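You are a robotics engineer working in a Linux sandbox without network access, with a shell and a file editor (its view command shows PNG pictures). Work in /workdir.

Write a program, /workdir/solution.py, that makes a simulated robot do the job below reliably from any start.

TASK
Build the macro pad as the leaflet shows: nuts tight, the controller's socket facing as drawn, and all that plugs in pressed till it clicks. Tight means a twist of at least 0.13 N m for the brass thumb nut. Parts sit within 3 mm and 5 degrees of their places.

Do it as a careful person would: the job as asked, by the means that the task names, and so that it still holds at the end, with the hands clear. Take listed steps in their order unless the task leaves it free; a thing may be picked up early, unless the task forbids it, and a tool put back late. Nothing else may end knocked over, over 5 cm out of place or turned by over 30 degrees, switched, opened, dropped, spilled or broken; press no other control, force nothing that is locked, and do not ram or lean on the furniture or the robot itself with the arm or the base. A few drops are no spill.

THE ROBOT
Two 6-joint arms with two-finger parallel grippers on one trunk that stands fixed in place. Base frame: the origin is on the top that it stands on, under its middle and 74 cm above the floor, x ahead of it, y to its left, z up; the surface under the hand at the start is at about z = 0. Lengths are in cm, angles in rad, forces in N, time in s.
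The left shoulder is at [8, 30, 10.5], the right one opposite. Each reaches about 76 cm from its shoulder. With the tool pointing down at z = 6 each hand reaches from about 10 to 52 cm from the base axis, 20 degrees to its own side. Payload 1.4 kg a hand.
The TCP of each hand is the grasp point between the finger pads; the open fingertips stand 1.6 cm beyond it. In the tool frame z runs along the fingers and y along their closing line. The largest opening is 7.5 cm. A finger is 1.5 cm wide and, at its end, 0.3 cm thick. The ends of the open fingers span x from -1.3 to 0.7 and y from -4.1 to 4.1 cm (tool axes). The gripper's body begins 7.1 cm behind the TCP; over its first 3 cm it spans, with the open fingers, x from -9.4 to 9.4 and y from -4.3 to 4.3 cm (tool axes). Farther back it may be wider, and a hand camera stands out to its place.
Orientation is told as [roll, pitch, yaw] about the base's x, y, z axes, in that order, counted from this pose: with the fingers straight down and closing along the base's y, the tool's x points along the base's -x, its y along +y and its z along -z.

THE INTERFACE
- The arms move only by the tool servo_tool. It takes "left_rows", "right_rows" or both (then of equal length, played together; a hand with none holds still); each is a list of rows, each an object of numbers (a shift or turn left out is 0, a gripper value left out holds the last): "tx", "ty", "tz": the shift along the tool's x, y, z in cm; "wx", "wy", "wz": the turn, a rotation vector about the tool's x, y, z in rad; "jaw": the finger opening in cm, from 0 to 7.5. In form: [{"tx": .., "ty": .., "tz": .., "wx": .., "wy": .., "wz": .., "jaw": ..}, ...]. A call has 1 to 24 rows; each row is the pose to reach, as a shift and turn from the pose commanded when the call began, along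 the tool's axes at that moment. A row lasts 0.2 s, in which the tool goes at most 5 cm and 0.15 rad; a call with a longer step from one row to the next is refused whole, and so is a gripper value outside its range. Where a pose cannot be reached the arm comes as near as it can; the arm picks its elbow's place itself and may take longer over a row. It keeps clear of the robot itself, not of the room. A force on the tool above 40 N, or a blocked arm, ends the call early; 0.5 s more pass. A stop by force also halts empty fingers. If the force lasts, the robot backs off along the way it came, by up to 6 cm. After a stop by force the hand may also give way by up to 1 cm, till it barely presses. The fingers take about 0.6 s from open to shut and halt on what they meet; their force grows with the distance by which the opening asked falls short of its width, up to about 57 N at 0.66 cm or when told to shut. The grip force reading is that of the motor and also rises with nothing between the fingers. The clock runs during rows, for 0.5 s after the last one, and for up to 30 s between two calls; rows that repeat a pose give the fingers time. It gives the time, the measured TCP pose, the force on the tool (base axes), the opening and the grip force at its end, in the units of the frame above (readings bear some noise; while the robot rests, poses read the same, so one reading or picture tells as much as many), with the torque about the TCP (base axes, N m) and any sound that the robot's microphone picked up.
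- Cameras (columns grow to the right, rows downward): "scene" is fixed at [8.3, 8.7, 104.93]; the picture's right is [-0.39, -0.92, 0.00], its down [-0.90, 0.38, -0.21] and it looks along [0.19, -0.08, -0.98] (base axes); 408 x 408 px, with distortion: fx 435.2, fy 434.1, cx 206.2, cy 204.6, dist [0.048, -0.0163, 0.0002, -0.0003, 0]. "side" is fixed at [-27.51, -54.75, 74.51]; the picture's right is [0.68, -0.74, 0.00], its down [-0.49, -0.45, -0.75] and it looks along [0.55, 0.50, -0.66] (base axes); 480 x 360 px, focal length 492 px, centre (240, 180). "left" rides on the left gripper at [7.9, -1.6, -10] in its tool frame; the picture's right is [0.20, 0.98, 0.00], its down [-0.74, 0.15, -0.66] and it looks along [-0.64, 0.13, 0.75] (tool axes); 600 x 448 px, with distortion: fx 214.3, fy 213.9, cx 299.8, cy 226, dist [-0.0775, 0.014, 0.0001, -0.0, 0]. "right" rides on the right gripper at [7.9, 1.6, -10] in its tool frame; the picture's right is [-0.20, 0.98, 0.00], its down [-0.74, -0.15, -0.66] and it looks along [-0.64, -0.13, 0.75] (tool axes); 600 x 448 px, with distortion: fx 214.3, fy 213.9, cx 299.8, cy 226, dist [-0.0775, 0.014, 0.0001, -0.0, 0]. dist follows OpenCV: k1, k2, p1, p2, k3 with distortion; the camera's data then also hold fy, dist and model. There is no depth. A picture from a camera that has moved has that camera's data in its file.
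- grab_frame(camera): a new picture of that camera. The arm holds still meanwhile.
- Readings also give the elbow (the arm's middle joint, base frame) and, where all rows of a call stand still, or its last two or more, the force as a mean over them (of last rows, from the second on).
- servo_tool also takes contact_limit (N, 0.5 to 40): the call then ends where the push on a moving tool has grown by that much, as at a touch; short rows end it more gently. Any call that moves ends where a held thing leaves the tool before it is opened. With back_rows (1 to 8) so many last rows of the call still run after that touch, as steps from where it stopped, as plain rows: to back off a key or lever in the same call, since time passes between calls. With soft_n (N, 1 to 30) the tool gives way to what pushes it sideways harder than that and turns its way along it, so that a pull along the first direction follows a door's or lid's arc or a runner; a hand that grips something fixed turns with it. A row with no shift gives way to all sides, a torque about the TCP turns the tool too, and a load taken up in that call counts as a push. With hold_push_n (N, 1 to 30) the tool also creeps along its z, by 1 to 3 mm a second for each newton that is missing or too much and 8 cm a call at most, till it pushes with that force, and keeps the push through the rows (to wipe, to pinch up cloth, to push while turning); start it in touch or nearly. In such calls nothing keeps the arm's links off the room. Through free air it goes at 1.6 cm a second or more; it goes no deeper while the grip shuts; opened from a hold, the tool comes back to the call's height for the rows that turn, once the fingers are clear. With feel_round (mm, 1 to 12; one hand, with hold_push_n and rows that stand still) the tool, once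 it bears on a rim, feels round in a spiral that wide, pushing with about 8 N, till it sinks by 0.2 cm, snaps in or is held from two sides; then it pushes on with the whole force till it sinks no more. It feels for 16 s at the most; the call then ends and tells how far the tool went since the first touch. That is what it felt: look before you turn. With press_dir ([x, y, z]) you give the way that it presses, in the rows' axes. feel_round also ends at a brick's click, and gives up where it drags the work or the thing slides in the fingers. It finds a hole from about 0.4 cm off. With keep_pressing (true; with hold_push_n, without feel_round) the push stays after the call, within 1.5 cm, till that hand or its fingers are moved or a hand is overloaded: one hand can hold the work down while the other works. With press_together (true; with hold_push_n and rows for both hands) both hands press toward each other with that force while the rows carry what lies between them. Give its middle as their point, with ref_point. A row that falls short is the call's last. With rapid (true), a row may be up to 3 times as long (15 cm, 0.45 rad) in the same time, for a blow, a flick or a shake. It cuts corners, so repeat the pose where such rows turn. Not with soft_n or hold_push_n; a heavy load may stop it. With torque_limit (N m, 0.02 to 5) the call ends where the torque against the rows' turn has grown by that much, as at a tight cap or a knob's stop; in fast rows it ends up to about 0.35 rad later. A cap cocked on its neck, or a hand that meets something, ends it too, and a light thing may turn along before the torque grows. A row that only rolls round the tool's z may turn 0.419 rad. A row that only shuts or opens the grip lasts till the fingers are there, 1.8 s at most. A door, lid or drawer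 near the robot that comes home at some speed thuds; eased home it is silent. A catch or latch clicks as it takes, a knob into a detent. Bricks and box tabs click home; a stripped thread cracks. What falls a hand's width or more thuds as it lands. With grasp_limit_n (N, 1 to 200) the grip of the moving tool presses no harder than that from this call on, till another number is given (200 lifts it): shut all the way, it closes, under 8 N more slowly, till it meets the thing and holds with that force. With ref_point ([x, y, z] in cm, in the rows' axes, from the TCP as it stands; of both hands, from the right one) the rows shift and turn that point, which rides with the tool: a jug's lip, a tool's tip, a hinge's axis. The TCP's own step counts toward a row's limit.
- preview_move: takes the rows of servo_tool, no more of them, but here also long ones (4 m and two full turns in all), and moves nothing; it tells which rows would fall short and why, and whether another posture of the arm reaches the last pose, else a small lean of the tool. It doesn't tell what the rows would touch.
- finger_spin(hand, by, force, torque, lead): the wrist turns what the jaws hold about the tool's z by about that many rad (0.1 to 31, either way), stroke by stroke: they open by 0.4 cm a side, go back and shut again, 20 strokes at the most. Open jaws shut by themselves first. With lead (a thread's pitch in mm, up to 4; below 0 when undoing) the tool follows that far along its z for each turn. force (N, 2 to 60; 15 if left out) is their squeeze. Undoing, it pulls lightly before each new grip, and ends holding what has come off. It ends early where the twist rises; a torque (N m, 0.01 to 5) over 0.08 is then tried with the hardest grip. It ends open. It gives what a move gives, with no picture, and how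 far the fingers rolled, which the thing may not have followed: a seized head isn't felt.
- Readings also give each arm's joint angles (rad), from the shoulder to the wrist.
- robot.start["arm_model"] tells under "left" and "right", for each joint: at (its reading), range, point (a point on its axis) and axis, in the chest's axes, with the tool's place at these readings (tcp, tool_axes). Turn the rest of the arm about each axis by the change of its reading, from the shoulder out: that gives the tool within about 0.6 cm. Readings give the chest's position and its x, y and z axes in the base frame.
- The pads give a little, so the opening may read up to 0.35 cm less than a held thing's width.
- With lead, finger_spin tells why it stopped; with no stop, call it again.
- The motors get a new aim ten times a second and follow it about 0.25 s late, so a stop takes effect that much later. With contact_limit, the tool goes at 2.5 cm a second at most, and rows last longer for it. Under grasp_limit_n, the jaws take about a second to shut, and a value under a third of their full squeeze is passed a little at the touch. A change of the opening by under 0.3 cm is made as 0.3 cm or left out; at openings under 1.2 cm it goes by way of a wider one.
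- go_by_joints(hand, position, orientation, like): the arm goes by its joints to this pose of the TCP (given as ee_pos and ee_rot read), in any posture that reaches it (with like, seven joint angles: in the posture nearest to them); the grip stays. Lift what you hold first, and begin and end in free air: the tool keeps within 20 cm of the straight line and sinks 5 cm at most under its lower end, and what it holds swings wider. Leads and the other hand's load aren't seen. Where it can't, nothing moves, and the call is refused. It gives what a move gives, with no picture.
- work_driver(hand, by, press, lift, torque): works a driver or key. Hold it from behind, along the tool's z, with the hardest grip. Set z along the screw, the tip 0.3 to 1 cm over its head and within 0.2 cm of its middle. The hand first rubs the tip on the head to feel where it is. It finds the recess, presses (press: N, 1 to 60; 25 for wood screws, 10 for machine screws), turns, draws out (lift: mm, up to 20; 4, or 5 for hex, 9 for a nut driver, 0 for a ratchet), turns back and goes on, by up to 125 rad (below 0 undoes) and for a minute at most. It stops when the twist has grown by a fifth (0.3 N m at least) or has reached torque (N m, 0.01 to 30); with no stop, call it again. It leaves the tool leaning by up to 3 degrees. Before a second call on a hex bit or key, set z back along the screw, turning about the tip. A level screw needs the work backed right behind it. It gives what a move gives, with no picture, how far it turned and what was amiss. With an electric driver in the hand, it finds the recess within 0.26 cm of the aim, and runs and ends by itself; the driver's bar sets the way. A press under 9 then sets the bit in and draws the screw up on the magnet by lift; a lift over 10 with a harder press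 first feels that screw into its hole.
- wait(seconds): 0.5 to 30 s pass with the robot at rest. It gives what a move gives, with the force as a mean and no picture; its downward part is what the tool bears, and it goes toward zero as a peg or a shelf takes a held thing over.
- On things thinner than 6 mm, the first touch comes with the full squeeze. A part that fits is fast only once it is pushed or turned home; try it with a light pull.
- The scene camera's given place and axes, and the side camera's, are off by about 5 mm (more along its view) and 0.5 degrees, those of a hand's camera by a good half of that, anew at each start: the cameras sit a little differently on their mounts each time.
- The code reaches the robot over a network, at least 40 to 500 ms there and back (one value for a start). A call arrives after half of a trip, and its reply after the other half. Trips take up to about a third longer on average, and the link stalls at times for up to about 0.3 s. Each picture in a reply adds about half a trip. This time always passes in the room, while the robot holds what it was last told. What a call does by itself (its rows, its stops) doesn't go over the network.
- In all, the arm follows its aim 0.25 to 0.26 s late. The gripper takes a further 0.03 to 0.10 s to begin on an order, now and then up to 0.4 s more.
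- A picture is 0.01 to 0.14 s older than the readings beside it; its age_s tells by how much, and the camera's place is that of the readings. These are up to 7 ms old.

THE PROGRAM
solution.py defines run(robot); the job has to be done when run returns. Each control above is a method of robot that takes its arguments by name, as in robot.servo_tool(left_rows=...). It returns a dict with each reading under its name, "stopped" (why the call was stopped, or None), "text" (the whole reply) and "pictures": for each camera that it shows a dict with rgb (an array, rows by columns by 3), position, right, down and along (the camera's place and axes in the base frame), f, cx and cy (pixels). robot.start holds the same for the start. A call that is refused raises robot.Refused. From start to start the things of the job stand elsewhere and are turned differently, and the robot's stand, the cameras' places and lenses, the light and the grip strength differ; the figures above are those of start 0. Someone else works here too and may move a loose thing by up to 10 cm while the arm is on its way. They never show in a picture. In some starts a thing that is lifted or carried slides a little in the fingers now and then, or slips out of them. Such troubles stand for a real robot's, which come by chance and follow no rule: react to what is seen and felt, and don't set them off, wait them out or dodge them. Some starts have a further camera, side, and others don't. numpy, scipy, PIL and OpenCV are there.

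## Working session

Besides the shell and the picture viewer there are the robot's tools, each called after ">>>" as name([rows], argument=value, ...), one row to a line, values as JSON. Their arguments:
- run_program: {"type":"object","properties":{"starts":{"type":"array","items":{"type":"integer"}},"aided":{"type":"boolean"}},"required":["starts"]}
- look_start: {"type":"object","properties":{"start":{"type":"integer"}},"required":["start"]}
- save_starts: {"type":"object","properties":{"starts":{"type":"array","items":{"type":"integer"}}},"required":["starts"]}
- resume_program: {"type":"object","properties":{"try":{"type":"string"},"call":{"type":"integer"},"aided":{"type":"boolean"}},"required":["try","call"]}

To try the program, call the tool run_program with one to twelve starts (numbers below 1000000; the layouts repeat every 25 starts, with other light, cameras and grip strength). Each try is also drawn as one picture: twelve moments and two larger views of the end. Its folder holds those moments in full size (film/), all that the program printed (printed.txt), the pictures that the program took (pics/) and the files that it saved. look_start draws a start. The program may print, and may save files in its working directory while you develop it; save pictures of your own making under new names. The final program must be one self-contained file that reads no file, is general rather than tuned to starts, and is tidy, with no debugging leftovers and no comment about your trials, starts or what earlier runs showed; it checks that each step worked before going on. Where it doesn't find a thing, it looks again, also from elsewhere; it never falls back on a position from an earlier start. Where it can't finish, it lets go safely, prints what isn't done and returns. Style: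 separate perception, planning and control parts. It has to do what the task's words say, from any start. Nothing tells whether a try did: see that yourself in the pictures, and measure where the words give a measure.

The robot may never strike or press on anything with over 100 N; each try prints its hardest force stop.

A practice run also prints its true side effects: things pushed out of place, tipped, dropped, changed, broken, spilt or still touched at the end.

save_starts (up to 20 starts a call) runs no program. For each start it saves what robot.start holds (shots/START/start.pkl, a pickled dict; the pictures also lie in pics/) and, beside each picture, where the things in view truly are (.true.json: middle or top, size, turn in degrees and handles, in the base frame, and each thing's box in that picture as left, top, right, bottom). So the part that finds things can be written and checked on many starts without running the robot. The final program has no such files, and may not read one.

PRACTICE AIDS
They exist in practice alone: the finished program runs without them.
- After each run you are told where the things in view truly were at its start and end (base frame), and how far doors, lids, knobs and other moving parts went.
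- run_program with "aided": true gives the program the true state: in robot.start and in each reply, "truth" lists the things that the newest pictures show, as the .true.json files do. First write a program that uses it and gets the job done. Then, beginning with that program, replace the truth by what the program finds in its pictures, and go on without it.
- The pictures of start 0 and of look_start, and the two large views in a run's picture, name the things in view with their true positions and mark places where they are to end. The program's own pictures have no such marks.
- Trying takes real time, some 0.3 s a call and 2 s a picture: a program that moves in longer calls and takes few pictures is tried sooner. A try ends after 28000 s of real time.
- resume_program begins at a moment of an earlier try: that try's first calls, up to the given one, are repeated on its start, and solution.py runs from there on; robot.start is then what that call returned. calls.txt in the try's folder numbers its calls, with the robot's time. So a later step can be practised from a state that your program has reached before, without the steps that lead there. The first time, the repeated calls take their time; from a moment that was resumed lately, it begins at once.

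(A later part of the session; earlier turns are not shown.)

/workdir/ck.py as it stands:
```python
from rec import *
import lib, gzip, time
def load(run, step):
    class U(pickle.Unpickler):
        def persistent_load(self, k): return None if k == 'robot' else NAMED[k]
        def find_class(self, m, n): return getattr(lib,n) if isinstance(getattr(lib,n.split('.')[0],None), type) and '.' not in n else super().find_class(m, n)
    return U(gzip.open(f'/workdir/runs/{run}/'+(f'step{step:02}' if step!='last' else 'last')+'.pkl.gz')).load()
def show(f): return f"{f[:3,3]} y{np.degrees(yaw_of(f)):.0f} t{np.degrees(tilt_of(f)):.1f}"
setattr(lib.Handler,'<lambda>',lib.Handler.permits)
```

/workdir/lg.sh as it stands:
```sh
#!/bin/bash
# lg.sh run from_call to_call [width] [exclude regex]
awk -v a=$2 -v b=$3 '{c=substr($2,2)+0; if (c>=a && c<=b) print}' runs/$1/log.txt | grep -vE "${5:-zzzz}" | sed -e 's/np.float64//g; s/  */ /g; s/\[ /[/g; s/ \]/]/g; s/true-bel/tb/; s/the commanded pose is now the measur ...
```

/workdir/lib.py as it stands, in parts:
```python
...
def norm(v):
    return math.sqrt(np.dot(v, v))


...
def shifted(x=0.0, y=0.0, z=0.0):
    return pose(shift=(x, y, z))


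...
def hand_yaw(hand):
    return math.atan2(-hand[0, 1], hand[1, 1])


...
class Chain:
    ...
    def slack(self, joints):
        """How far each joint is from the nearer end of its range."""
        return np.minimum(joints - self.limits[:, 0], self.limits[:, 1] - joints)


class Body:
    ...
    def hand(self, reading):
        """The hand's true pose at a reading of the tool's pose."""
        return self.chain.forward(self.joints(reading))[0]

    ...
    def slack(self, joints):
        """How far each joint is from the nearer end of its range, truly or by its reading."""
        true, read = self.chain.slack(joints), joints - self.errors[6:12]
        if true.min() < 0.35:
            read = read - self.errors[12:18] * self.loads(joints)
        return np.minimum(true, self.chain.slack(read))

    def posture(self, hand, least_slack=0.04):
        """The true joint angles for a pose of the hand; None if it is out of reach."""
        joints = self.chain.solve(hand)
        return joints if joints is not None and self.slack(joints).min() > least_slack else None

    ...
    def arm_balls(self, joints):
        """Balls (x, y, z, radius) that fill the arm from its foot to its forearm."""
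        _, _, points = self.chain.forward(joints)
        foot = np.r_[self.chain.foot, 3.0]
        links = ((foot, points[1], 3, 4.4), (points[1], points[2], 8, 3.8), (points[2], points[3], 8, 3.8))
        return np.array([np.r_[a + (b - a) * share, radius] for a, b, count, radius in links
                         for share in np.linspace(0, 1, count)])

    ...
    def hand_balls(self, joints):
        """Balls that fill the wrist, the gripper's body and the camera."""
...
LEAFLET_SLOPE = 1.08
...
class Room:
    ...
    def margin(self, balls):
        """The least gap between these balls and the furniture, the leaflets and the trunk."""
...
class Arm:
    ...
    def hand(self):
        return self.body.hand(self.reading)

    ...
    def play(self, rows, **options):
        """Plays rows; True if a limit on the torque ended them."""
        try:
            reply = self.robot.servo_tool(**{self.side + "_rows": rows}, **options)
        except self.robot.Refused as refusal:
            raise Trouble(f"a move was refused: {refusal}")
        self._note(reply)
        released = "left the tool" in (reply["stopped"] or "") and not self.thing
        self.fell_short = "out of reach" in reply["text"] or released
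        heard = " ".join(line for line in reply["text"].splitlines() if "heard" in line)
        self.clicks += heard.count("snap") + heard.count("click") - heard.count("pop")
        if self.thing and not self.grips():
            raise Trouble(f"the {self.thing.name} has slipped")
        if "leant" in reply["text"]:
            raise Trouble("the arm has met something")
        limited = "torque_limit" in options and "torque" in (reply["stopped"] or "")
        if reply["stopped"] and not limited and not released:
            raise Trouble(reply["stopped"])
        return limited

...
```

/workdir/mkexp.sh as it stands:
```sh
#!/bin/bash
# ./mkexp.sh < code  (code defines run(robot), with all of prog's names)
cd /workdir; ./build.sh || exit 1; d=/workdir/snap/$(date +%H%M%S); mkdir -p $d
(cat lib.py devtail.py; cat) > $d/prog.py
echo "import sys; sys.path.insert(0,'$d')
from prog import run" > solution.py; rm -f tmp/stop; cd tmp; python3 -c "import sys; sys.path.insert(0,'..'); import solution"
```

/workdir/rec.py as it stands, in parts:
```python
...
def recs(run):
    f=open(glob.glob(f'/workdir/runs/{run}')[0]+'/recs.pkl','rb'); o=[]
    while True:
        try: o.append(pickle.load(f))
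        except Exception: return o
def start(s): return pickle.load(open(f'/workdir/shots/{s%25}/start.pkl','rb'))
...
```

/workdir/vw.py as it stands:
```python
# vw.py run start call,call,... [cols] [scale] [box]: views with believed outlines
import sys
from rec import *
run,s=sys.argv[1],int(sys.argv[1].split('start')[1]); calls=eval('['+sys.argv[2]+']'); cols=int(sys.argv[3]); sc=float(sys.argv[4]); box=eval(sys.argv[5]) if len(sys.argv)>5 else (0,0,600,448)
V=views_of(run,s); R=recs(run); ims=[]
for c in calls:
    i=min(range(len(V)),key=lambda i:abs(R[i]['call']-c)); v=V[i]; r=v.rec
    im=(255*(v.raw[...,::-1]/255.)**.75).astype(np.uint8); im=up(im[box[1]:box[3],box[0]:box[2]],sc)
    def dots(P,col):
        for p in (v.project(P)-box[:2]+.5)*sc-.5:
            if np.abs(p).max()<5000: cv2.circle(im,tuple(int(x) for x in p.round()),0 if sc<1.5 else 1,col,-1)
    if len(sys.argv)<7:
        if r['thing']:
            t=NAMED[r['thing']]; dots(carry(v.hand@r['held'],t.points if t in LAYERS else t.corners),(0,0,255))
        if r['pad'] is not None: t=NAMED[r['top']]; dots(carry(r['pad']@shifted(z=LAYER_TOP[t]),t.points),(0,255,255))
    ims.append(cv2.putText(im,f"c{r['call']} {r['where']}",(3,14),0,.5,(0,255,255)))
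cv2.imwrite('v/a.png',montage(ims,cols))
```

>>> resume_program(try="046_start4", call=34)

```text
start 4: the program ran to its end; ended at 63 s after 1 calls; force stops 0; side effects: none; picture: runs/049_start4/film.png
truly, at the start (base frame, cm): macro pad base middle [24.2, -38.0, 1.6], turned -90.0 degrees; cork sheet middle [38.3, -38.7, 1.3], turned -87.0 degrees; green circuit board middle [26.6, -66.8, 2.3], turned -19.0 degrees; white spacer middle [39.6, -61.5, 1.3], turned -90.0 degrees; macro pad switch plate middle [23.9, -14.7, 1.4], turned -87.0 degrees; orange top frame middle [37.2, -15.1, 1.4], turned -80.0 degrees; brass thumb nut middle [31.6, -41.9, 0.7], turned -157.0 degrees; brass thumb nut middle [44.9, -15.4, 0.7], turned -163.0 degrees; blue controller board middle [33.2, -54.4, 0.6], turned -173.0 degrees; small display middle [45.6, -55.7, 0.5], turned 35.0 degrees; red key switch middle [17.0, -40.1, 0.8], turned -153.0 degrees; yellow key switch middle [12.0, -56.3, 0.8], turned 144.0 degrees; green key switch middle [13.6, -48.8, 0.8], turned -49.0 degrees; blue key switch middle [31.0, -30.1, 0.8], turned 64.0 degrees; red keycap middle [10.5, -20.4, 0.6], turned 30.0 degrees; green keycap middle [15.9, -5.5, 0.6], turned -137.0 degrees
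truly, at the end (base frame, cm): macro pad base middle [24.2, -38.0, 1.6], turned -90.0 degrees; cork sheet middle [38.3, -38.7, 1.3], turned -87.0 degrees; green circuit board middle [26.6, -66.8, 2.3], turned -19.0 degrees; white spacer middle [39.6, -61.5, 1.3], turned -90.0 degrees; macro pad switch plate middle [23.9, -14.7, 1.4], turned -87.0 degrees; orange top frame middle [37.2, -15.1, 1.4], turned -80.0 degrees; brass thumb nut middle [31.6, -41.9, 0.7], turned -157.0 degrees; brass thumb nut middle [44.9, -15.4, 0.7], turned -163.0 degrees; blue controller board middle [33.2, -54.4, 0.6], turned -173.0 degrees; small display middle [45.6, -55.7, 0.5], turned 35.0 degrees; red key switch middle [17.0, -40.1, 0.8], turned -153.0 degrees; yellow key switch middle [12.0, -56.3, 0.8], turned 144.0 degrees; green key switch middle [13.6, -48.8, 0.8], turned -49.0 degrees; blue key switch middle [31.0, -30.1, 0.8], turned 64.0 degrees; red keycap middle [10.5, -20.4, 0.6], turned 30.0 degrees; green keycap middle [15.9, -5.5, 0.6], turned -137.0 degrees
```

```bash
cd /workdir && cut -c10-420 runs/049*/log.txt
```

```text
 TROUBLE there is no clear way ['_run_module_as_main', '_run_code', '<module>', 'travel']
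 EXCEPTION Traceback (most recent call last):
workdir/snap/170256/prog.py", line 2995, in run
k(arm.other); H.travel(arm, tool_pose([20, -41, 9], -0.7, 0.5), 3.0)
              ~~~~~~~~^^^^^^^^^^^^^^^^^^^^^^^^^^^^^^^^^^^^^^^^^^^^^^
workdir/snap/170256/prog.py", line 2264, in travel
 NoWay("there is no clear way")
y: there is no clear way

 end real 1.988816261291504
```

```bash
cd /workdir && sed -i 's/tool_pose(\[20, -41, 9\], -0.7, 0.5)/tool_pose([24, -37, 9], 0)/' tmp/exp6.py && ./mkexp.sh < tmp/exp6.py
```

```text
(no output)
```

>>> resume_program(try="046_start4", call=34)

```text
start 4: the program ran to its end; ended at 72 s after 74 calls; force stops 0; side effects: none; picture: runs/050_start4/film.png
truly, at the start (base frame, cm): macro pad base middle [24.2, -38.0, 1.6], turned -90.0 degrees; cork sheet middle [38.3, -38.7, 1.3], turned -87.0 degrees; green circuit board middle [26.6, -66.8, 2.3], turned -19.0 degrees; white spacer middle [39.6, -61.5, 1.3], turned -90.0 degrees; macro pad switch plate middle [23.9, -14.7, 1.4], turned -87.0 degrees; orange top frame middle [37.2, -15.1, 1.4], turned -80.0 degrees; brass thumb nut middle [31.6, -41.9, 0.7], turned -157.0 degrees; brass thumb nut middle [44.9, -15.4, 0.7], turned -163.0 degrees; blue controller board middle [33.2, -54.4, 0.6], turned -173.0 degrees; small display middle [45.6, -55.7, 0.5], turned 35.0 degrees; red key switch middle [17.0, -40.1, 0.8], turned -153.0 degrees; yellow key switch middle [12.0, -56.3, 0.8], turned 144.0 degrees; green key switch middle [13.6, -48.8, 0.8], turned -49.0 degrees; blue key switch middle [31.0, -30.1, 0.8], turned 64.0 degrees; red keycap middle [10.5, -20.4, 0.6], turned 30.0 degrees; green keycap middle [15.9, -5.5, 0.6], turned -137.0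 degrees
truly, at the end (base frame, cm): macro pad base middle [24.2, -38.0, 1.6], turned -90.0 degrees; cork sheet middle [38.3, -38.7, 1.3], turned -87.0 degrees; green circuit board middle [26.6, -66.8, 2.3], turned -19.0 degrees; white spacer middle [39.6, -61.5, 1.3], turned -90.0 degrees; macro pad switch plate middle [23.9, -14.7, 1.4], turned -87.0 degrees; orange top frame middle [37.2, -15.1, 1.4], turned -80.0 degrees; brass thumb nut middle [31.6, -41.9, 0.7], turned -157.0 degrees; brass thumb nut middle [44.9, -15.4, 0.7], turned -163.0 degrees; blue controller board middle [33.2, -54.4, 0.6], turned -173.0 degrees; small display middle [45.6, -55.7, 0.5], turned 35.0 degrees; red key switch middle [17.0, -40.1, 0.8], turned -153.0 degrees; yellow key switch middle [12.0, -56.3, 0.8], turned 144.0 degrees; green key switch middle [13.6, -48.8, 0.8], turned -49.0 degrees; blue key switch middle [31.0, -30.1, 0.8], turned 64.0 degrees; red keycap middle [10.5, -20.4, 0.6], turned 30.0 degrees; yellow keycap middle [23.1, -23.2, 0.6], turned 65.0 degrees
```

```bash
cd /workdir && cut -c10-420 runs/050*/log.txt
```

```text
   -60  0.3  1.4 34B1.3 4B0.4  |  0.6  0.4 34B0.3 4B0.3  |  1.0 -0.5 4B1.2  ok     |  1.5 -1.5 ok     ok     |
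   -53 -0.0  1.4 4B0.4  4B0.3  |  0.4  0.4 ok     ok     |  0.8 -0.5 ok     ok     |  1.3 -1.5 ok     ok     |
   -45 -0.4  1.4 4B0.9  4B0.7  |  0.1  0.4 ok     ok     |  0.6 -0.5 ok     ok     |  1.1 -1.5 ok     ok     |
   -38 -0.6  1.4 4B1.2  4B1.0  | -0.2  0.4 ok     ok     |  0.4 -0.5 ok     ok     |  0.9 -1.5 ok     ok     |
   -30 -0.9  1.4 4B1.6  4B1.2  | -0.4  0.4 4B0.4  4B0.3  |  0.1 -0.5 ok     ok     |  0.7 -1.5 ok     ok     |
   -22 -1.1  1.4 34B0.4 4B1.4  | -0.6  0.4 4B0.6  4B0.5  | -0.1 -0.5 ok     ok     |  0.5 -1.5 ok     ok     |
   -15 -1.2  1.4 34B0.4 4B1.6  | -0.8  0.4 4B0.8  4B0.7  | -0.3 -0.5 ok     ok     |  0.2 -1.5 ok     ok     |
    -7 -1.3  1.4 34B0.5 4B1.7  | -0.9  0.4 4B0.9  4B0.8  | -0.5 -0.5 ok     ok     | -0.0 -1.5 ok     ok     |
     0 -1.3  1.4 34B0.8 4B1.8  | -1.0  0.4 4B1.2  4B1.0  | -0.7 -0.5 ok     ok     | -0.2 -1.5 ok     ok     |
 [[-2.58309, 3.01942], [-1.53589, 2.05949], [0.03491, 3.05433], [-1.53589, 1.53589], [0.03491, 3.10669], [-2.05949, 2.05949]] [-0.    0.   -0.01 -0.02 -0.02 -0.  ] [-0.23  0.44  2.3   1.25  1.75 -0.15]
 end real 22.436184883117676
```

```bash
cd /workdir && for d in runs/03[5-9]_* runs/04[0-6]_*; do [ -f $d/log.txt ] && grep -A1 -E "TROUBLE the .* has slipped" $d/log.txt | grep -v "^--" | paste - - | sed -e "s/  */ /g; s/'//g; s/\[ /[/g; s/TROUBLE the //; s/has slipped//; s/, follow, play//" | cut -c1-200 | sed "s/^/$(basename $d)/" ; done | head -50
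```

```text
035_start1 651.3 c334 green switch  [insert, touch_rim, travel]	 651.3 c334 held [19.63 -40.24 6.52] y43 t0.2 true-bel [-1.43 -0.36 -6.47] dy-13 tilt0 w0.0 gf40.9 F[-0.7, -0.6, -1.0]
035_start1 672.9 c348 green switch  [insert, touch_rim, travel]	 672.9 c348 held [19.11 -40.31 6.57] y52 t0.1 true-bel [-0.71 -0.19 -6.52] dy-14 tilt0 w0.0 gf41.1 F[-1.6, 0.7, -1.4]
038_start23 463.4 c330 yellow switch  [_run_code, <module>, take]	 463.4 c330 held [23.69 -31.85 3.24] y-10 t0.4 true-bel [0.11 -0.05 -0.49] dy1 tilt1 w0.3 gf25.0 F[0.3, -0.3, -0.2]
039_start19 291.7 c236 display  [<module>, put_down, travel]	 291.7 c236 held [32.71 -20.41 3.84] y-177 t0.5 true-bel [-3.81 -0.19 -3.83] dy1 tilt180 w0.0 gf29.6 F[0.6, 0.4, 0.1]
042_start13 229.5 c126 circuit board  [lower, fetch, take]	 229.5 c126 held [10.98 10. 1.54] y147 t0.6 true-bel [0.33 0. -1.36] dy0 tilt0 w2.65 gf0.0 F[0.5, -2.7, -1.0]
042_start211098.1 c663 yellow switch  [fetch, put_aside, take]	1098.1 c663 held [16.2 -27.11 3.33] y42 t0.1 true-bel [-0.9 2.41 -3.28] dy12 tilt71 w0.0 gf43.6 F[-0.7, 0.8, -1.1]
042_start23 239.9 c146 switch plate  [thread, look_past, travel]	 239.9 c146 held [12.28 -13.08 8.19] y179 t2.7 true-bel [-0.07 -4.92 -5.34] dy-7 tilt30 w2.7 gf0.0 F[0.3, -0.4, -0.3]
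042_start23 344.8 c200 switch plate  [thread, look_past, travel]	 344.8 c200 held [11.54 -15.52 7.62] y175 t12.2 true-bel [0.76 -2.71 -5.07] dy-5 tilt34 w3.52 gf0.1 F[0.2, 0.0, -0.8]
042_start6 152.0 c89 circuit board  [thread, look_past, travel]	 152.0 c89 held [16. -30.08 4.32] y90 t0.1 true-bel [0.3 0.38 -4.14] dy1 tilt0 w0.0 gf42.2 F[0.3, 0.3, -0.8]
046_start2 94.6 c51 base  [put_aside, put_down, travel]	 94.6 c51 held [17.62 -14.45 4.74] y34 t1.1 true-bel [0.27 -0.06 -3.85] dy1 tilt0 w0.0 gf37.6 F[-1.3, -1.0, -1.4]
046_start21 284.8 c186 switch plate  [lower, fetch, take]	 284.8 c186 held [25.07 4.6 4.95] y-89 t1.0 true-bel [0.23 0.1 -3.4 ] dy-0 tilt0 w2.57 gf0.0 F[-0.1, -2.5, -1.3]
046_start3 145.1 c73 cork sheet  [lay, lower, thread]	 145.1 c73 held [18.26 -12.89 4.26] y-50 t0.3 true-bel [-1.76 -1.11 -2.26] dy0 tilt39 w2.58 gf0.0 F[0.6, 0.8, 1.2]
```

```bash
cd /workdir && ./lg.sh 046_start13 34 130 210 "permits|in hand ok|confirm \[|taken|shut|closed|finds|plates|out of reach" | head -24;  ./lg.sh 046_start13 335 350 230 "finds" | head -14; ./lg.sh 046_start13 700 1014 250 "in hand ok|shut|pad [0-9]|confirm \[" | head -40
```

```text
 70.8 c36 tour 18 views
 70.8 c36 table -55.0 20 leaflet 46.0
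 70.8 c36 ===== 1 set up the base (real 122 s, cpu 16)
 89.7 c48 take base [9.34 -15.55 0.88] y12 t0.0 right cost 0.8 yaw 180 at [0. 0. 0.68] pitch 0 fit=True touch=True
 101.3 c52 preview right hand would fall short: row 1, 2, 3 (row 1: the arm would meet the robot's body; short by 1.5 cm and 0.0 rad; no clear posture reaches the last pose from here; it does with the tool turn
 110.9 c59 take base [9.34 -15.55 0.88] y12 t0.0 right cost 1.1 yaw 0 at [-1. 0. 0.68] pitch 0 fit=True touch=True
 116.0 c62 preview right hand would fall short: row 1, 2, 3 (row 1: the arm would meet the robot's body; short by 0.4 cm and 0.0 rad; no clear posture reaches the last pose from here; it does with the tool turn
 121.2 c67 take base [9.35 -15.55 0.88] y12 t0.1 right cost 1.4 yaw 180 at [1. 0. 0.68] pitch 0 fit=True touch=True
 130.3 c71 preview right hand would fall short: row 1, 2, 3 (row 1: the arm would meet the robot's body; short by 0.4 cm and 0.0 rad; no clear posture reaches the last pose from here; it does with the tool turn
 140.0 c77 take base [9.35 -15.55 0.88] y12 t0.1 right cost 1.9 yaw 0 at [1. 0. 0.69] pitch 0 fit=True touch=True
 157.8 c91 put base [17. -13. 0.89] y102 t0.0
 168.9 c98 put [16.94 -12.88 0.89] y102 t0.0 tb [0.06 0.18 0.] dy-0 tilt0
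 168.9 c98 TROUBLE there is no place for the base [    'set_up_base']
 168.9 c98 ===== 2 lay the cork sheet (real 251 s, cpu 25)
 168.9 c98 take circuit board [33.4 -30.94 0.91] y72 t4.3 right cost 0.5 yaw 0 at [1.6 0. 0.98] pitch 0 fit=True touch=False
 186.7 c111 put circuit board [11. -44. 0.16] y42 t0.0
 197.4 c119 put [11.04 -43.94 0.16] y42 t0.0 tb [-0.14 0.14 0.02] dy0 tilt0
 197.4 c119 take cork sheet [39.48 -17.97 1.8] y91 t4.2 right cost 0.2 yaw 0 at [0. 0. 0.96] pitch 0 fit=True touch=False
 573.0 c337 tour 16 views
 573.0 c337 table -55.0 20 leaflet 46.0
 573.0 c337 plates top [16.81 -12.83 2.04] y103 t0.0 n8;
 573.0 c337 ===== 8 start the first nut (real 1017 s, cpu 41)
 573.0 c337 take nut [50.88 15.36 0.] y19 t0.0 left cost 2.1 yaw -150 at [0. 0. 1.96] pitch 0 fit=True touch=False
 588.3 c341 confirm [-0.08 -0.03 0. 0. 0. -0.] tb [0.08 -0.01 0.05] dy-0 tilt0 ['ut 0.91', 'ut 0.88']
 590.0 c343 ! ['the left forearm leant on something, up to 7 N']
 590.0 c343 TROUBLE the arm has met something ['insert', 'fetch', 'take', 'follow', 'play']
 590.0 c343 fingers [51.55 15.27 5.5] y49 t178.3 w2.58 gf0.1 F[2.0, -0.3, 1.8]
 591.4 c344 ! ['the left forearm leant on something, up to 5 N']
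 591.4 c344 TROUBLE the arm has met something [ 'recover', 'let_go', 'follow', 'play']
 591.4 c344 take nut [50.82 15.31 0.] y-5 t0.0 left cost 2.1 yaw 75 at [0. 0. 1.96] pitch 0 fit=True touch=False
 601.0 c347 confirm [0.11 -0.01 0. 0. 0. 0.] tb [-0.03 0.02 0.05] dy-0 tilt0 ['ut 0.87', 'ut 0.88']
1176.5 c701 ===== 14 plug in the red switch (real 2149 s, cpu 51)
1176.5 c701 take red switch [24.21 -10.21 0.] y96 t0.0 left cost 0.2 yaw 90 at [0. 0. 2.4] pitch 0 fit=True touch=False
1202.6 c717 closed w1.36 gf56.2 F[1.6, -1.3, 0.3] [-0.01 -0.03 -0.03 0.21 -0.05 -0.11]
1204.4 c719 taken w1.36 gf56.3 F[0.7, 0.1, -0.2] held [-0. -0.01 -0.03 -0. 0. -0.] tb [0.2 -0.01 -0.] dy0 tilt0
1215.5 c727 rim [0.21 0.45 0.5] held moved [-0.05 -0. 0.03] w1.36 gf56.0 F[-0.6, -0.6, 3.3] tb [0.11 0.13 0.11] dy0 tilt1 yaw -0 True err 0.04
1235.5 c736 seek True 9 [0.05 0.33 0.5] [-0.13 0.02 0.52] [-0.04 -0.03 0.45] [0.06 0.01 0.47] [0.03 0. 0.47] [0.06 0.05 0.48] [0.08 -0.04 0.49] [0.02 -0.17 0.35] W0.04
1237.1 c737 ! ['heard: snap']
1238.7 c738 home True [0. -0.11 -0.1] w1.36 gf56.3 F[-0.7, 0.2, 7.9] tb [0.19 0.14 0.21] dy0 tilt1
1241.2 c740 ===== 15 plug in the yellow switch (real 2252 s, cpu 53)
1241.2 c740 take yellow switch [28.22 -14.71 0.] y-28 t0.0 right cost 0.3 yaw 0 at [0. 0. 2.4] pitch 0 fit=True touch=False
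1261.0 c753 closed w1.36 gf56.2 F[0.2, -0.3, -0.2] [0.1 0.04 -0.04 -0.01 0.2 0.09]
1262.8 c755 in hand NO 5/20 [0.3 -0.06 0. -0. -0. 0.] tb [-0.38 0.38 0.13] dy1 tilt1
1262.8 c755 taken w1.36 gf56.4 F[-0.9, 0.0, -0.8] held [0.11 0. -0.04 0. 0. 0.] tb [-0.38 0.38 0.13] dy1 tilt1
1268.2 c757 in hand NO 2/17 [0. -0.06 -0. -0. 0. -0.] tb [0.37 -0.56 0.04] dy0 tilt1
1274.6 c763 in hand NO 0/16 [0. 0. 0. 0. 0. 0.] tb [0.31 -0.52 0.06] dy0 tilt1
1274.6 c763 rim [-0.18 0.38 0.5] held moved [-0.01 -0. 0.02] w1.36 gf55.7 F[0.1, 1.0, 5.6] tb [0.31 -0.53 0.08] dy0 tilt1 yaw -180 True err 0.02
1305.7 c777 seek False 14 [0.06 0.04 0.53] [0.01 -0.2 0.48] [-0.14 -0.08 0.49] [0.01 -0.05 0.49] [0.1 -0.09 0.49] [-0.13 0.04 0.48] [0. -0.23 0.5] [0.18 -0.15 0.49] [-0.01 -0.12 0.5] [0.16 -0.01 0.47] [0. 0.12 0.51] [-0.23 -0.05 0.52] [-0.12 -0.24 0.
1307.2 c779 in hand NO 0/16 [0. 0. 0. 0. 0. 0.] tb [0.31 -0.56 0.08] dy-0 tilt1
1310.8 c782 in hand NO 0/16 [0. 0. 0. 0. 0. 0.] tb [0.45 -0.6 0.07] dy-0 tilt1
1310.8 c782 rim [-0.01 -0.45 0.5] held moved [-0.01 -0. 0.01] w1.36 gf56.0 F[0.8, 0.0, 5.5] tb [0.45 -0.6 0.08] dy-0 tilt1 yaw -178 True err 0.03
1341.8 c796 seek False 14 [-0.1 -0.13 0.48] [0.2 -0.16 0.48] [0.07 0.06 0.48] [0.11 0.02 0.47] [0.03 -0. 0.49] [0.11 -0.12 0.48] [-0.01 -0.03 0.48] [0.06 -0.22 0.47] [-0.16 0. 0.48] [-0.1 -0.25 0.47] [-0.08 0.06 0.46] [0.01 -0.13 0.49] [0.32 0.01 0.4
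1343.4 c798 in hand NO 0/16 [0. 0. 0. 0. 0. 0.] tb [0.24 -0.57 0.07] dy0 tilt1
1349.9 c804 in hand NO 0/16 [0. 0. 0. 0. 0. 0.] tb [0.3 -0.59 0.09] dy-0 tilt0
1349.9 c804 rim [-0.02 0.42 0.5] held moved [0.02 0. -0.03] w1.36 gf56.2 F[-0.6, 0.1, 5.3] tb [0.3 -0.57 0.06] dy-0 tilt0 yaw 178 True err 0.00
1380.9 c818 seek False 14 [0.1 0.02 0.48] [-0.04 -0.09 0.49] [0.08 -0.21 0.49] [-0.14 0.01 0.48] [-0.02 -0.03 0.49] [0.01 -0.07 0.5] [0.2 -0.16 0.49] [-0.04 -0.17 0.49] [-0.02 0.11 0.48] [0.18 0.02 0.49] [-0.17 -0.08 0.48] [0.1 -0.16 0.49] [-0.13 -0.
1382.5 c820 in hand NO 0/16 [0. 0. 0. 0. 0. 0.] tb [0.32 -0.6 0.08] dy-0 tilt1
1389.0 c826 in hand NO 0/16 [0. 0. 0. 0. 0. 0.] tb [0.4 -0.59 0.07] dy0 tilt0
1389.0 c826 rim [-0.18 -0.38 0.5] held moved [-0.01 -0. 0.02] w1.36 gf55.6 F[0.1, -0.1, 6.0] tb [0.4 -0.61 0.08] dy0 tilt0 yaw -180 True err 0.02
1420.1 c840 seek False 14 [-0.12 -0.09 0.48] [0.06 -0.05 0.49] [0.07 -0.14 0.49] [0.05 -0.04 0.49] [-0.1 0.12 0.48] [0.05 -0.11 0.49] [-0. 0.07 0.49] [-0.03 -0.24 0.49] [0.04 -0.05 0.48] [0.32 -0.22 0.49] [0.09 -0.01 0.5] [0.19 0.04 0.49] [-0.04 0.09
1420.1 c840 TROUBLE the yellow switch does not go into its seat [    'insert']
1420.1 c840 held [16.89 -11.7 1.66] y102 t0.6 tb [0.32 -0.59 0.09] dy0 tilt0 w1.36 gf55.2 F[0.9, -0.4, 4.0]
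1420.1 c840 put yellow switch [24. -11. 0.] y102 t0.0
1429.1 c847 put [24.05 -10.89 0.] y102 t0.0 tb [0.35 -0.61 0.05] dy0 tilt0
1429.1 c847 search yellow switch 1 views: [24.16 -11.63 0.] y11 t0.0 tb [0.24 0.13 0.05] dy1 tilt0
1429.1 c847 take yellow switch [24.16 -11.63 0.] y11 t0.0 right cost 0.3 yaw 0 at [0. 0. 2.4] pitch 0 fit=True touch=False
1445.5 c858 closed w1.36 gf56.0 F[-0.3, -0.8, 0.1] [-0.12 0.01 -0.06 0.07 -0.15 -0.02]
1447.2 c860 taken w1.36 gf55.8 F[-0.6, 0.5, 0.5] held [-0.23 -0.04 -0.06 0. 0. -0.] tb [0.19 0.15 0.02] dy0 tilt1
1451.6 c862 in hand NO 11/20 [-0.01 0. -0. -0. -0. 0.] tb [0.15 -0.08 0.07] dy-0 tilt1
1456.1 c866 rim [-0.09 0.32 0.5] held moved [-0.01 0.01 0.02] w1.36 gf55.6 F[0.6, 0.1, 5.3] tb [0.19 -0.06 0.06] dy0 tilt1 yaw -180 True err 0.02
1465.3 c870 seek True 4 [0.1 -0.05 0.47] [-0.02 0.05 0.48] [-0.06 -0.1 0.47] [-0.12 -0.05 0.15]
```

```bash
cd /workdir && python3 vw.py 046_start13 "341,347" 2 1.0 "(0,0,600,448)" x; python3 - <<'E'
from ck import *
B=load('046_start13',8); S=B.scene
print(S.leaflets[:,0].astype(int).tolist(), S.leaflets[0,1])
R=recs('046_start13'); r=[x for x in R if x['call']==341][0]; body=B.handler.left.body
h=body.hand(r['reading']); print(h[:3,3],np.degrees(hand_yaw(h))); h=shifted(z=5.5-h[2,3])@h
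j=body.posture(h,0); b=np.vstack([body.arm_balls(j)[11:],body.hand_balls(j)])
for x in b: print(x, round(B.handler.room.margin(x[None]),1))
E
cat start0/pics/000_scene.json | head -5; python3 -c "
import json,glob
for f in glob.glob('/workdir/shots/13/pics/*scene*.true.json'):
  for t in json.load(open(f)): print(t['name'],t.get('centre'),t.get('size'))" | head -30
```

```text
[62, 62, 62, 62, 62, 62, 62, 62, 62, 62, 62, 62, 62, 62, 62, 62, 62, 62, 50, 50, 49, 49, 49, 49, 49, 49, 49, 48, 48, 48, 48, 48, 48, 48, 47, 47, 47, 47, 47, 47, 47, 46, 46, 46, 46, 46, 46, 46, 46, 46, 46, 46, 46, 46, 46, 46, 46, 46, 46, 47, 53, 62, 62, 62, 62, 62, 62, 62, 62, 62, 62, 62, 62, 55, 54, 54, 54, 54, 54, 54, 54, 54, 54, 48, 48, 48, 48, 48, 48, 48, 48, 48, 48, 48, 48, 42, 42, 42, 42, 42, 42, 42, 42] -53.0
[50.83 15.2   7.  ] -131.47439040880306
[24.59 21.98 29.58  3.8 ] 28.5
[27.9  20.55 29.57  3.8 ] 30.3
[31.21 19.12 29.56  3.8 ] 32.3
[34.52 17.7  29.55  3.8 ] 34.5
[37.82 16.27 29.54  3.8 ] 19.7
[41.13 14.84 29.53  3.8 ] 16.4
[44.44 13.42 29.52  3.8 ] 13.2
[47.75 11.99 29.52  3.8 ] 9.9
[43.49 11.52 14.16  2.  ] 8.5
[45.74  9.54 14.18  2.  ] 5.8
[47.98  7.55 14.2   2.  ] 3.2
[45.61 13.92 14.17  2.  ] 8.5
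[47.86 11.93 14.19  2.  ] 5.7
[50.1   9.95 14.21  2.  ] 2.9
[47.73 16.32 14.17  2.  ] 9.1
[49.98 14.33 14.2   2.  ] 6.4
[52.22 12.35 14.22  2.  ] 3.7
[47.83 11.94 17.49  3.6 ] 5.3
[47.8  11.96 21.49  3.6 ] 6.8
[54.89 22.27 15.83  2.  ] 4.7
[52.22 19.27 18.    1.6 ] 8.5
[50.22 17.03 19.49  1.6 ] 10.3
[51.43 10.41 22.15  4.2 ] 3.0
[53.27  9.62 22.18  3.6 ] 1.8
[47.75 11.99 29.52  4.2 ] 9.5
[49.59 11.2  25.83  4.2 ] 6.2
{"position": [8.3, 8.7, 104.93], "right": [-0.3907, -0.9205, 0.0], "down": [-0.9, 0.382, -0.2098], "along": [0.1931, -0.082, -0.9777], "f": 435.2, "cx": 206.2, "cy": 204.6, "fy": 434.1, "dist": [0.048, -0.0163, 0.0002, -0.0003, 0], "model": "radial", "age_s": 0.096}Traceback (most recent call last):
  File "<string>", line 4, in <module>
    for t in json.load(open(f)): print(t['name'],t.get('centre'),t.get('size'))
                                       ~^^^^^^^^
TypeError: string indices must be integers, not 'str'
```

View /workdir/runs/046_start13/film.png

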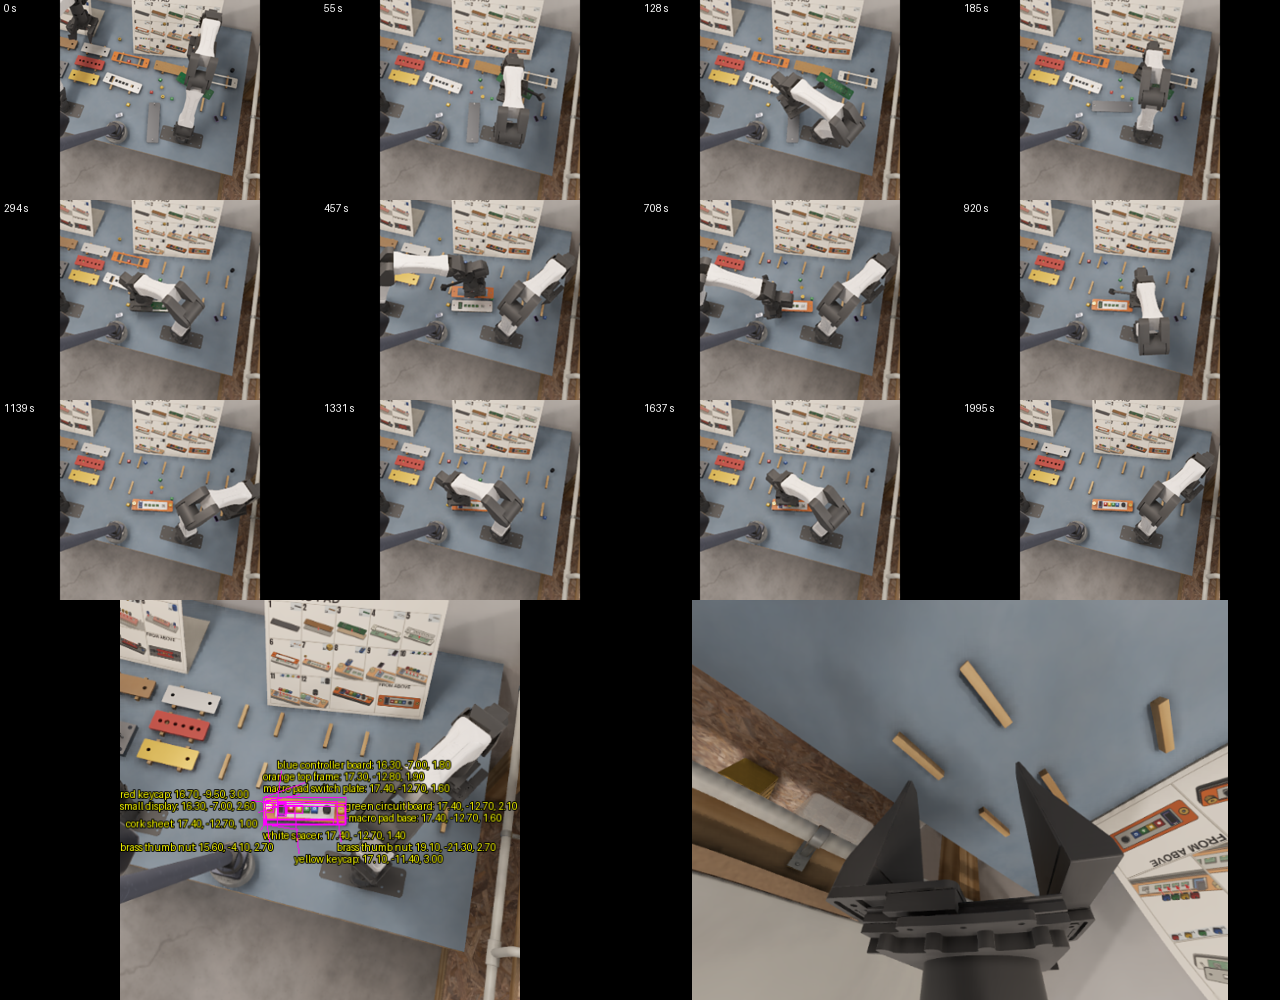

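```bash
cd /workdir && python3 - <<'E'
from ck import *
import json
B=load('046_start13',8); S=B.scene; H=B.handler
R=recs('046_start13'); r=[x for x in R if x['call']==341][0]; body=H.left.body
h=body.hand(r['reading']); h=shifted(z=5.5-h[2,3])@h
j=body.posture(h,0); print(j, body.slack(j)); b=np.vstack([body.arm_balls(j)[11:],body.hand_balls(j)])
st=start(13); ims=[]
for name,p in st['pictures'].items():
    if name not in('scene','side'): continue
    im=cv2.resize(np.ascontiguousarray(p['rgb'][...,::-1]),None,fx=2,fy=2,interpolation=cv2.INTER_CUBIC)
    def pr(X):
        d=np.atleast_2d(X)-p['position']; z=d@p['along']; x,y=d@p['right']/z,d@p['down']/z; k=p.get('dist',[0,0]); r2=x*x+y*y; s=1+k[0]*r2+k[1]*r2*r2
        return np.c_[p['cx']+p['f']*x*s,p['cy']+p['f']*y*s]*2
    for x,y in S.leaflets:
        if x<60:
            for z in (0,10,20,30): cv2.circle(im,tuple(pr([x+z/math.tan(LEAFLET_SLOPE),y,z])[0].astype(int)),1,(0,0,255),-1)
    for x in b[-4:]: cv2.circle(im,tuple(pr(x[:3])[0].astype(int)),int(x[3]*2*p['f']/norm(x[:3]-p['position'])),(0,255,0),1)
    ims.append(im[:500])
cv2.imwrite('v/a.png',np.hstack(ims))
E
grep -n "leant" runs/046_start13/*.txt | cut -c1-200
```

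```text
[ 0.41  0.76  1.05  1.32  1.57 -1.89] [2.61 1.3  1.01 0.22 1.53 0.16]
runs/046_start13/log.txt:153: 590.0 c343    ! ['the left forearm leant on something, up to 7 N']
runs/046_start13/log.txt:156: 591.4 c344    ! ['the left forearm leant on something, up to 5 N']
```

View /workdir/v/a.png

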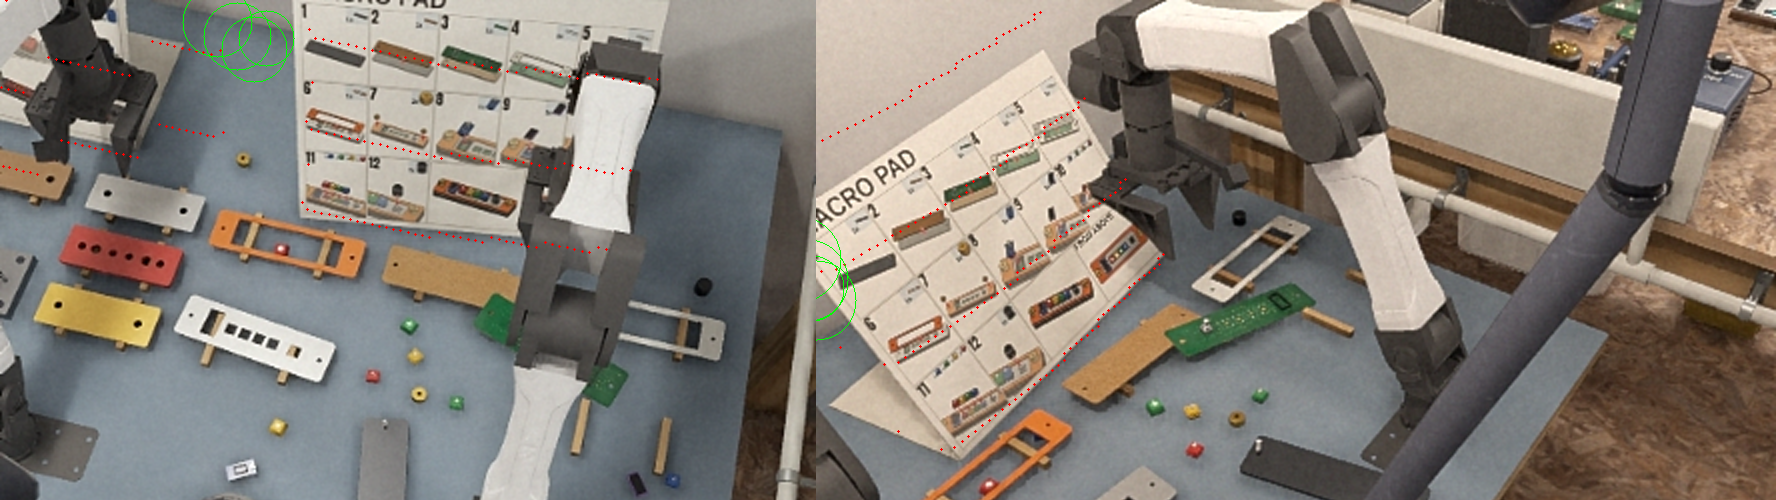

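```bash
cd /workdir && ./lg.sh 046_start5 535 610 230 "finds|pad [0-9]" | head -28; echo; ./lg.sh 046_start7 535 650 230 "finds|pad [0-9]|in hand ok|shut" | head -50
```

```text
 856.1 c538 shut w2.89 tips 2.71 moved 0.01
 856.1 c538 closed w2.89 gf49.1 F[0.3, 0.3, 1.0] [-0.13 -0.14 -0.08 0.48 -0.19 0.17]
 857.4 c540 in hand NO 16/26 [0.08 0.04 0. -0. 0. 0.] tb [0.11 -0.23 0.] dy0 tilt0
 861.5 c545 in hand ok 24/25 [0.06 0. -0. -0. -0. 0.] tb [0.1 -0.09 -0.01] dy0 tilt0
 861.5 c545 rim [-0.21 -0.46 0.38] held moved [-0.04 -0.02 0.15] w2.89 gf49.8 F[0.0, 2.2, 3.5] tb [0.06 -0.18 0.15] dy0 tilt0 yaw -178 True err 0.16
 889.4 c559 seek False 14 [0.07 -0.12 0.37] [-0.09 -0.06 0.38] [-0.03 -0.11 0.38] [0.04 -0.04 0.36] [-0.11 -0.02 0.38] [-0.18 -0.08 0.38] [-0.01 -0.1 0.37] [0.02 -0.16 0.4] [0.03 -0.01 0.37] [0.02 -0.21 0.35] [-0.05 -0. 0.39] [-0.
 890.7 c561 in hand ok 20/25 [-0. 0.04 0. -0. 0. 0.] tb [-0.14 -0.22 0.2] dy-0 tilt0
 894.1 c565 in hand ok 23/26 [0.02 -0.04 -0.01 -0. -0. 0.] tb [-0.03 -0.13 0.14] dy1 tilt0
 894.1 c565 rim [-0.07 0.39 0.38] held moved [0.01 0. 0.] w2.89 gf49.3 F[-0.3, 2.2, 6.1] tb [-0.04 -0.13 0.15] dy1 tilt0 yaw 178 True err 0.16
 896.3 c566 seek True 1 [-0.1 0.05 0.16]
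 899.0 c568 ! ['heard: snap']
 900.4 c569 home True [-0.1 0.02 -0.03] w2.89 gf49.8 F[0.6, 1.0, 8.4] tb [0.02 -0.14 0.25] dy1 tilt1
 901.2 c570 ! ['stopped in row 1 (right hand): the force on the tool passed its limit at 40 N (the readings are from after the stop); ']
 901.2 c570 TROUBLE stopped in row 1 (right hand): the force on the tool passed its limit at 40 N (the readings are from after the stop);  ['insert', 'press_home', 'let_go', 'set_jaw', 'play']
 901.2 c570 fingers [15.45 4.68 3.79] y-106 t179.7 w3.88 gf0.0 F[0.4, -0.6, 0.7]
 902.4 c572 ===== 14 plug in the red switch (real 1735 s, cpu 39)
 902.4 c573 permits True right cost 0.6 yaw 0 lean [-0. -0.] 
 902.4 c573 take red switch [18.42 -28.8 0.] y92 t0.0 right cost 0.6 yaw 0 at [0. 0. 2.4] pitch 0 fit=True touch=False
 906.6 c575 confirm [0.17 -0.11 0. 0. 0. -0.6] tb [-0.02 -0.18 0.05] dy1 tilt0 ['ch 0.99']
 915.3 c585 shut w1.37 tips 0.79 moved -0.04
 915.3 c585 closed w1.37 gf54.0 F[-0.1, -0.3, -0.2] [0.07 0.02 0.05 0.09 0.08 0.2]
 916.9 c587 in hand ok 14/18 [0.15 -0.03 0. 0. -0. -0.] tb [-0.05 -0.02 -0.01] dy-0 tilt0
 916.9 c587 taken w1.37 gf54.3 F[-1.2, -0.6, -0.6] held [-0.07 -0.03 0.05 -0. -0. 0.] tb [-0.05 -0.02 -0.01] dy-0 tilt0
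 923.3 c590 in hand ok 14/17 [0.02 -0.05 -0. 0. -0. -0.] tb [-0.13 -0. 0.02] dy-0 tilt0
 928.3 c596 in hand NO 12/19 [0.13 0.03 0. -0. -0. 0.] tb [-0.12 -0.06 0.03] dy0 tilt0
 928.3 c596 rim [-0.18 0.34 0.5] held moved [-0.07 -0.07 0.14] w1.37 gf54.3 F[-1.0, -0.4, 5.0] tb [-0.15 -0.14 0.17] dy0 tilt0 yaw 180 True err 0.14
 932.5 c598 seek True 2 [0.07 0.17 0.52] [-0.08 0.04 0.14]
 933.9 c599 ! ['heard: snap']

 910.5 c537 in hand NO 10/18 [0.01 0.01 0. 0. 0. -0.] tb [-0.05 0.08 -0.09] dy0 tilt0
 914.4 c541 in hand NO 10/17 [0.01 0.01 -0. 0. 0. -0.] tb [-0.11 -0.03 -0.1] dy0 tilt0
 914.4 c541 rim [-0.1 0.03 0.5] held moved [-0.13 -0.02 0.2] w0.88 gf56.3 F[0.9, -0.1, 5.5] tb [-0.24 -0.02 0.1] dy0 tilt0 yaw -90 True err 0.20
 918.8 c543 seek True 2 [-0.05 0.02 0.5] [0.1 -0.05 0.16]
 921.6 c545 ! ['heard: snap']
 923.0 c546 home True [0.03 -0.12 -0.02] w0.88 gf56.2 F[1.2, -0.5, 5.7] tb [-0.17 -0.07 0.12] dy0 tilt0
 926.5 c548 ===== 13 plug in the display (real 1607 s, cpu 56)
 926.5 c548 take display [45.07 -61.21 0.] y132 t0.0 right cost 2.0 yaw 180 at [0.31 -0. 1.94] pitch 11 fit=False touch=False
 929.8 c550 confirm [0.09 -0.23 0. 0. 0. 0.04] tb [0.02 -0.01 0.01] dy-1 tilt0 ['ay 0.96']
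 935.1 c556 TROUBLE the hand does not get to the display ['insert', 'fetch', 'put_aside', 'take', 'close_on']
 935.1 c556 fingers [44.58 -60.52 2.73] y132 t169.1 w3.98 gf0.1 F[-0.3, 0.5, 0.6]
 936.4 c558 take display [45.18 -60.99 0.] y-48 t0.0 right cost 2.9 yaw 0 at [-0.61 0. 1.96] pitch 23 fit=False touch=False
 938.3 c560 confirm [-0.12 0.03 0. 0. 0. -0.61] tb [0.07 -0.12 0.01] dy0 tilt0 ['ay 0.95']
 948.6 c570 closed w2.86 gf55.4 F[-0.1, 0.5, -0.5] [0.11 0.01 0.14 -0.05 0.12 -0.01]
 950.2 c572 taken w2.86 gf55.6 F[-1.0, 1.1, -0.6] held [0.01 0. 0.18 0. -0. -0.] tb [0.1 -0.02 0.03] dy-0 tilt8
 950.2 c572 put display [32. -50. 0.] y-48 t0.0
 959.5 c579 put [32.02 -50.03 0.] y-48 t0.0 tb [0.18 0.13 0.01] dy0 tilt0
 959.5 c579 search display 1 views: [32.13 -49.84 0.] y132 t0.0 tb [0.07 -0.06 0.01] dy-0 tilt0
 959.5 c579 take display [32.13 -49.84 0.] y132 t0.0 right cost 0.0 yaw 180 at [0. 0. 1.98] pitch 0 fit=True touch=False
 962.2 c581 confirm [-0.18 0.03 0. 0. 0. -1.2] tb [-0.03 0.08 0.01] dy1 tilt0 ['ay 0.95']
 973.4 c592 closed w2.89 gf55.7 F[0.6, 0.0, 0.2] [0.03 -0.01 0.04 0.03 -0.01 0.2]
 975.0 c594 taken w2.89 gf55.6 F[1.3, -1.3, -0.3] held [-0.13 0. 0.03 0. -0. 0.] tb [-0.03 -0.11 -0.05] dy1 tilt2
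 980.5 c596 in hand NO 12/25 [0.3 0. 0. -0. -0. 0.] tb [-0.03 -0.06 0.14] dy0 tilt2
 985.7 c602 in hand NO 11/23 [0.02 -0. 0. 0. -0. -0.] tb [0. -0.1 0.18] dy1 tilt3
 985.7 c602 rim [0.15 0.03 0.15] held moved [-0.05 -0.01 0.08] w2.89 gf56.0 F[-0.1, 0.0, 4.3] tb [-0. -0.15 0.26] dy1 tilt3 yaw 0 True err -0.15
 985.7 c602 seek True 0
 987.5 c603 ! ['heard: snap']
 988.9 c604 home True [0.08 0.09 0.05] w2.89 gf55.6 F[0.4, 1.7, 4.7] tb [0.05 -0.08 0.26] dy1 tilt3
 991.6 c606 ===== 14 plug in the red switch (real 1699 s, cpu 60)
 991.6 c606 take red switch [20.08 -51.31 0.] y81 t0.0 right cost 0.0 yaw 180 at [0. 0. 2.4] pitch 0 fit=True touch=False
 998.7 c609 confirm [0.01 -0.05 0. 0. 0. 1.18] tb [0.07 0.1 0.05] dy-1 tilt0 ['ch 0.99']
1008.3 c620 ! ['stopped in row 1 (right hand): the force on the tool passed its limit at 40 N (the readings are from after the stop); ']
1008.3 c620 fingers [20.09 -51.37 3.22] y82 t179.5 w0.03 gf0.0 F[0.3, -1.5, 3.2]
1010.6 c623 take red switch [20.13 -51.3 0.] y-8 t0.0 right cost 0.1 yaw 0 at [0. 0. 2.4] pitch 0 fit=True touch=False
1014.4 c625 confirm [0.94 0.08 0. 0. 0. 0.8] tb [0.02 -0.04 0.05] dy-1 tilt0 ['ch 0.99']
1031.8 c639 closed w1.36 gf60.3 F[-0.2, 1.5, 0.0] [-0.07 -0.06 0.09 0.19 -0.29 -0.17]
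1033.4 c641 taken w1.36 gf60.1 F[0.4, 0.2, -0.9] held [-0.18 -0.01 0.09 -0. -0. 0.] tb [0.11 -0.03 0.02] dy0 tilt0
1041.8 c647 rim [0.18 0.3 0.5] held moved [-0.1 -0.02 0.09] w1.36 gf60.0 F[0.7, -0.5, 5.9] tb [-0.06 -0.09 0.15] dy-0 tilt0 yaw 0 True err 0.10
1044.2 c648 seek True 1 [0.07 -0.01 0.2]
1045.7 c649 ! ['heard: snap']
1047.1 c650 home True [0.03 -0.03 -0.01] w1.36 gf59.5 F[0.2, 0.4, 4.8] tb [-0. 0.01 0.16] dy-0 tilt0
```

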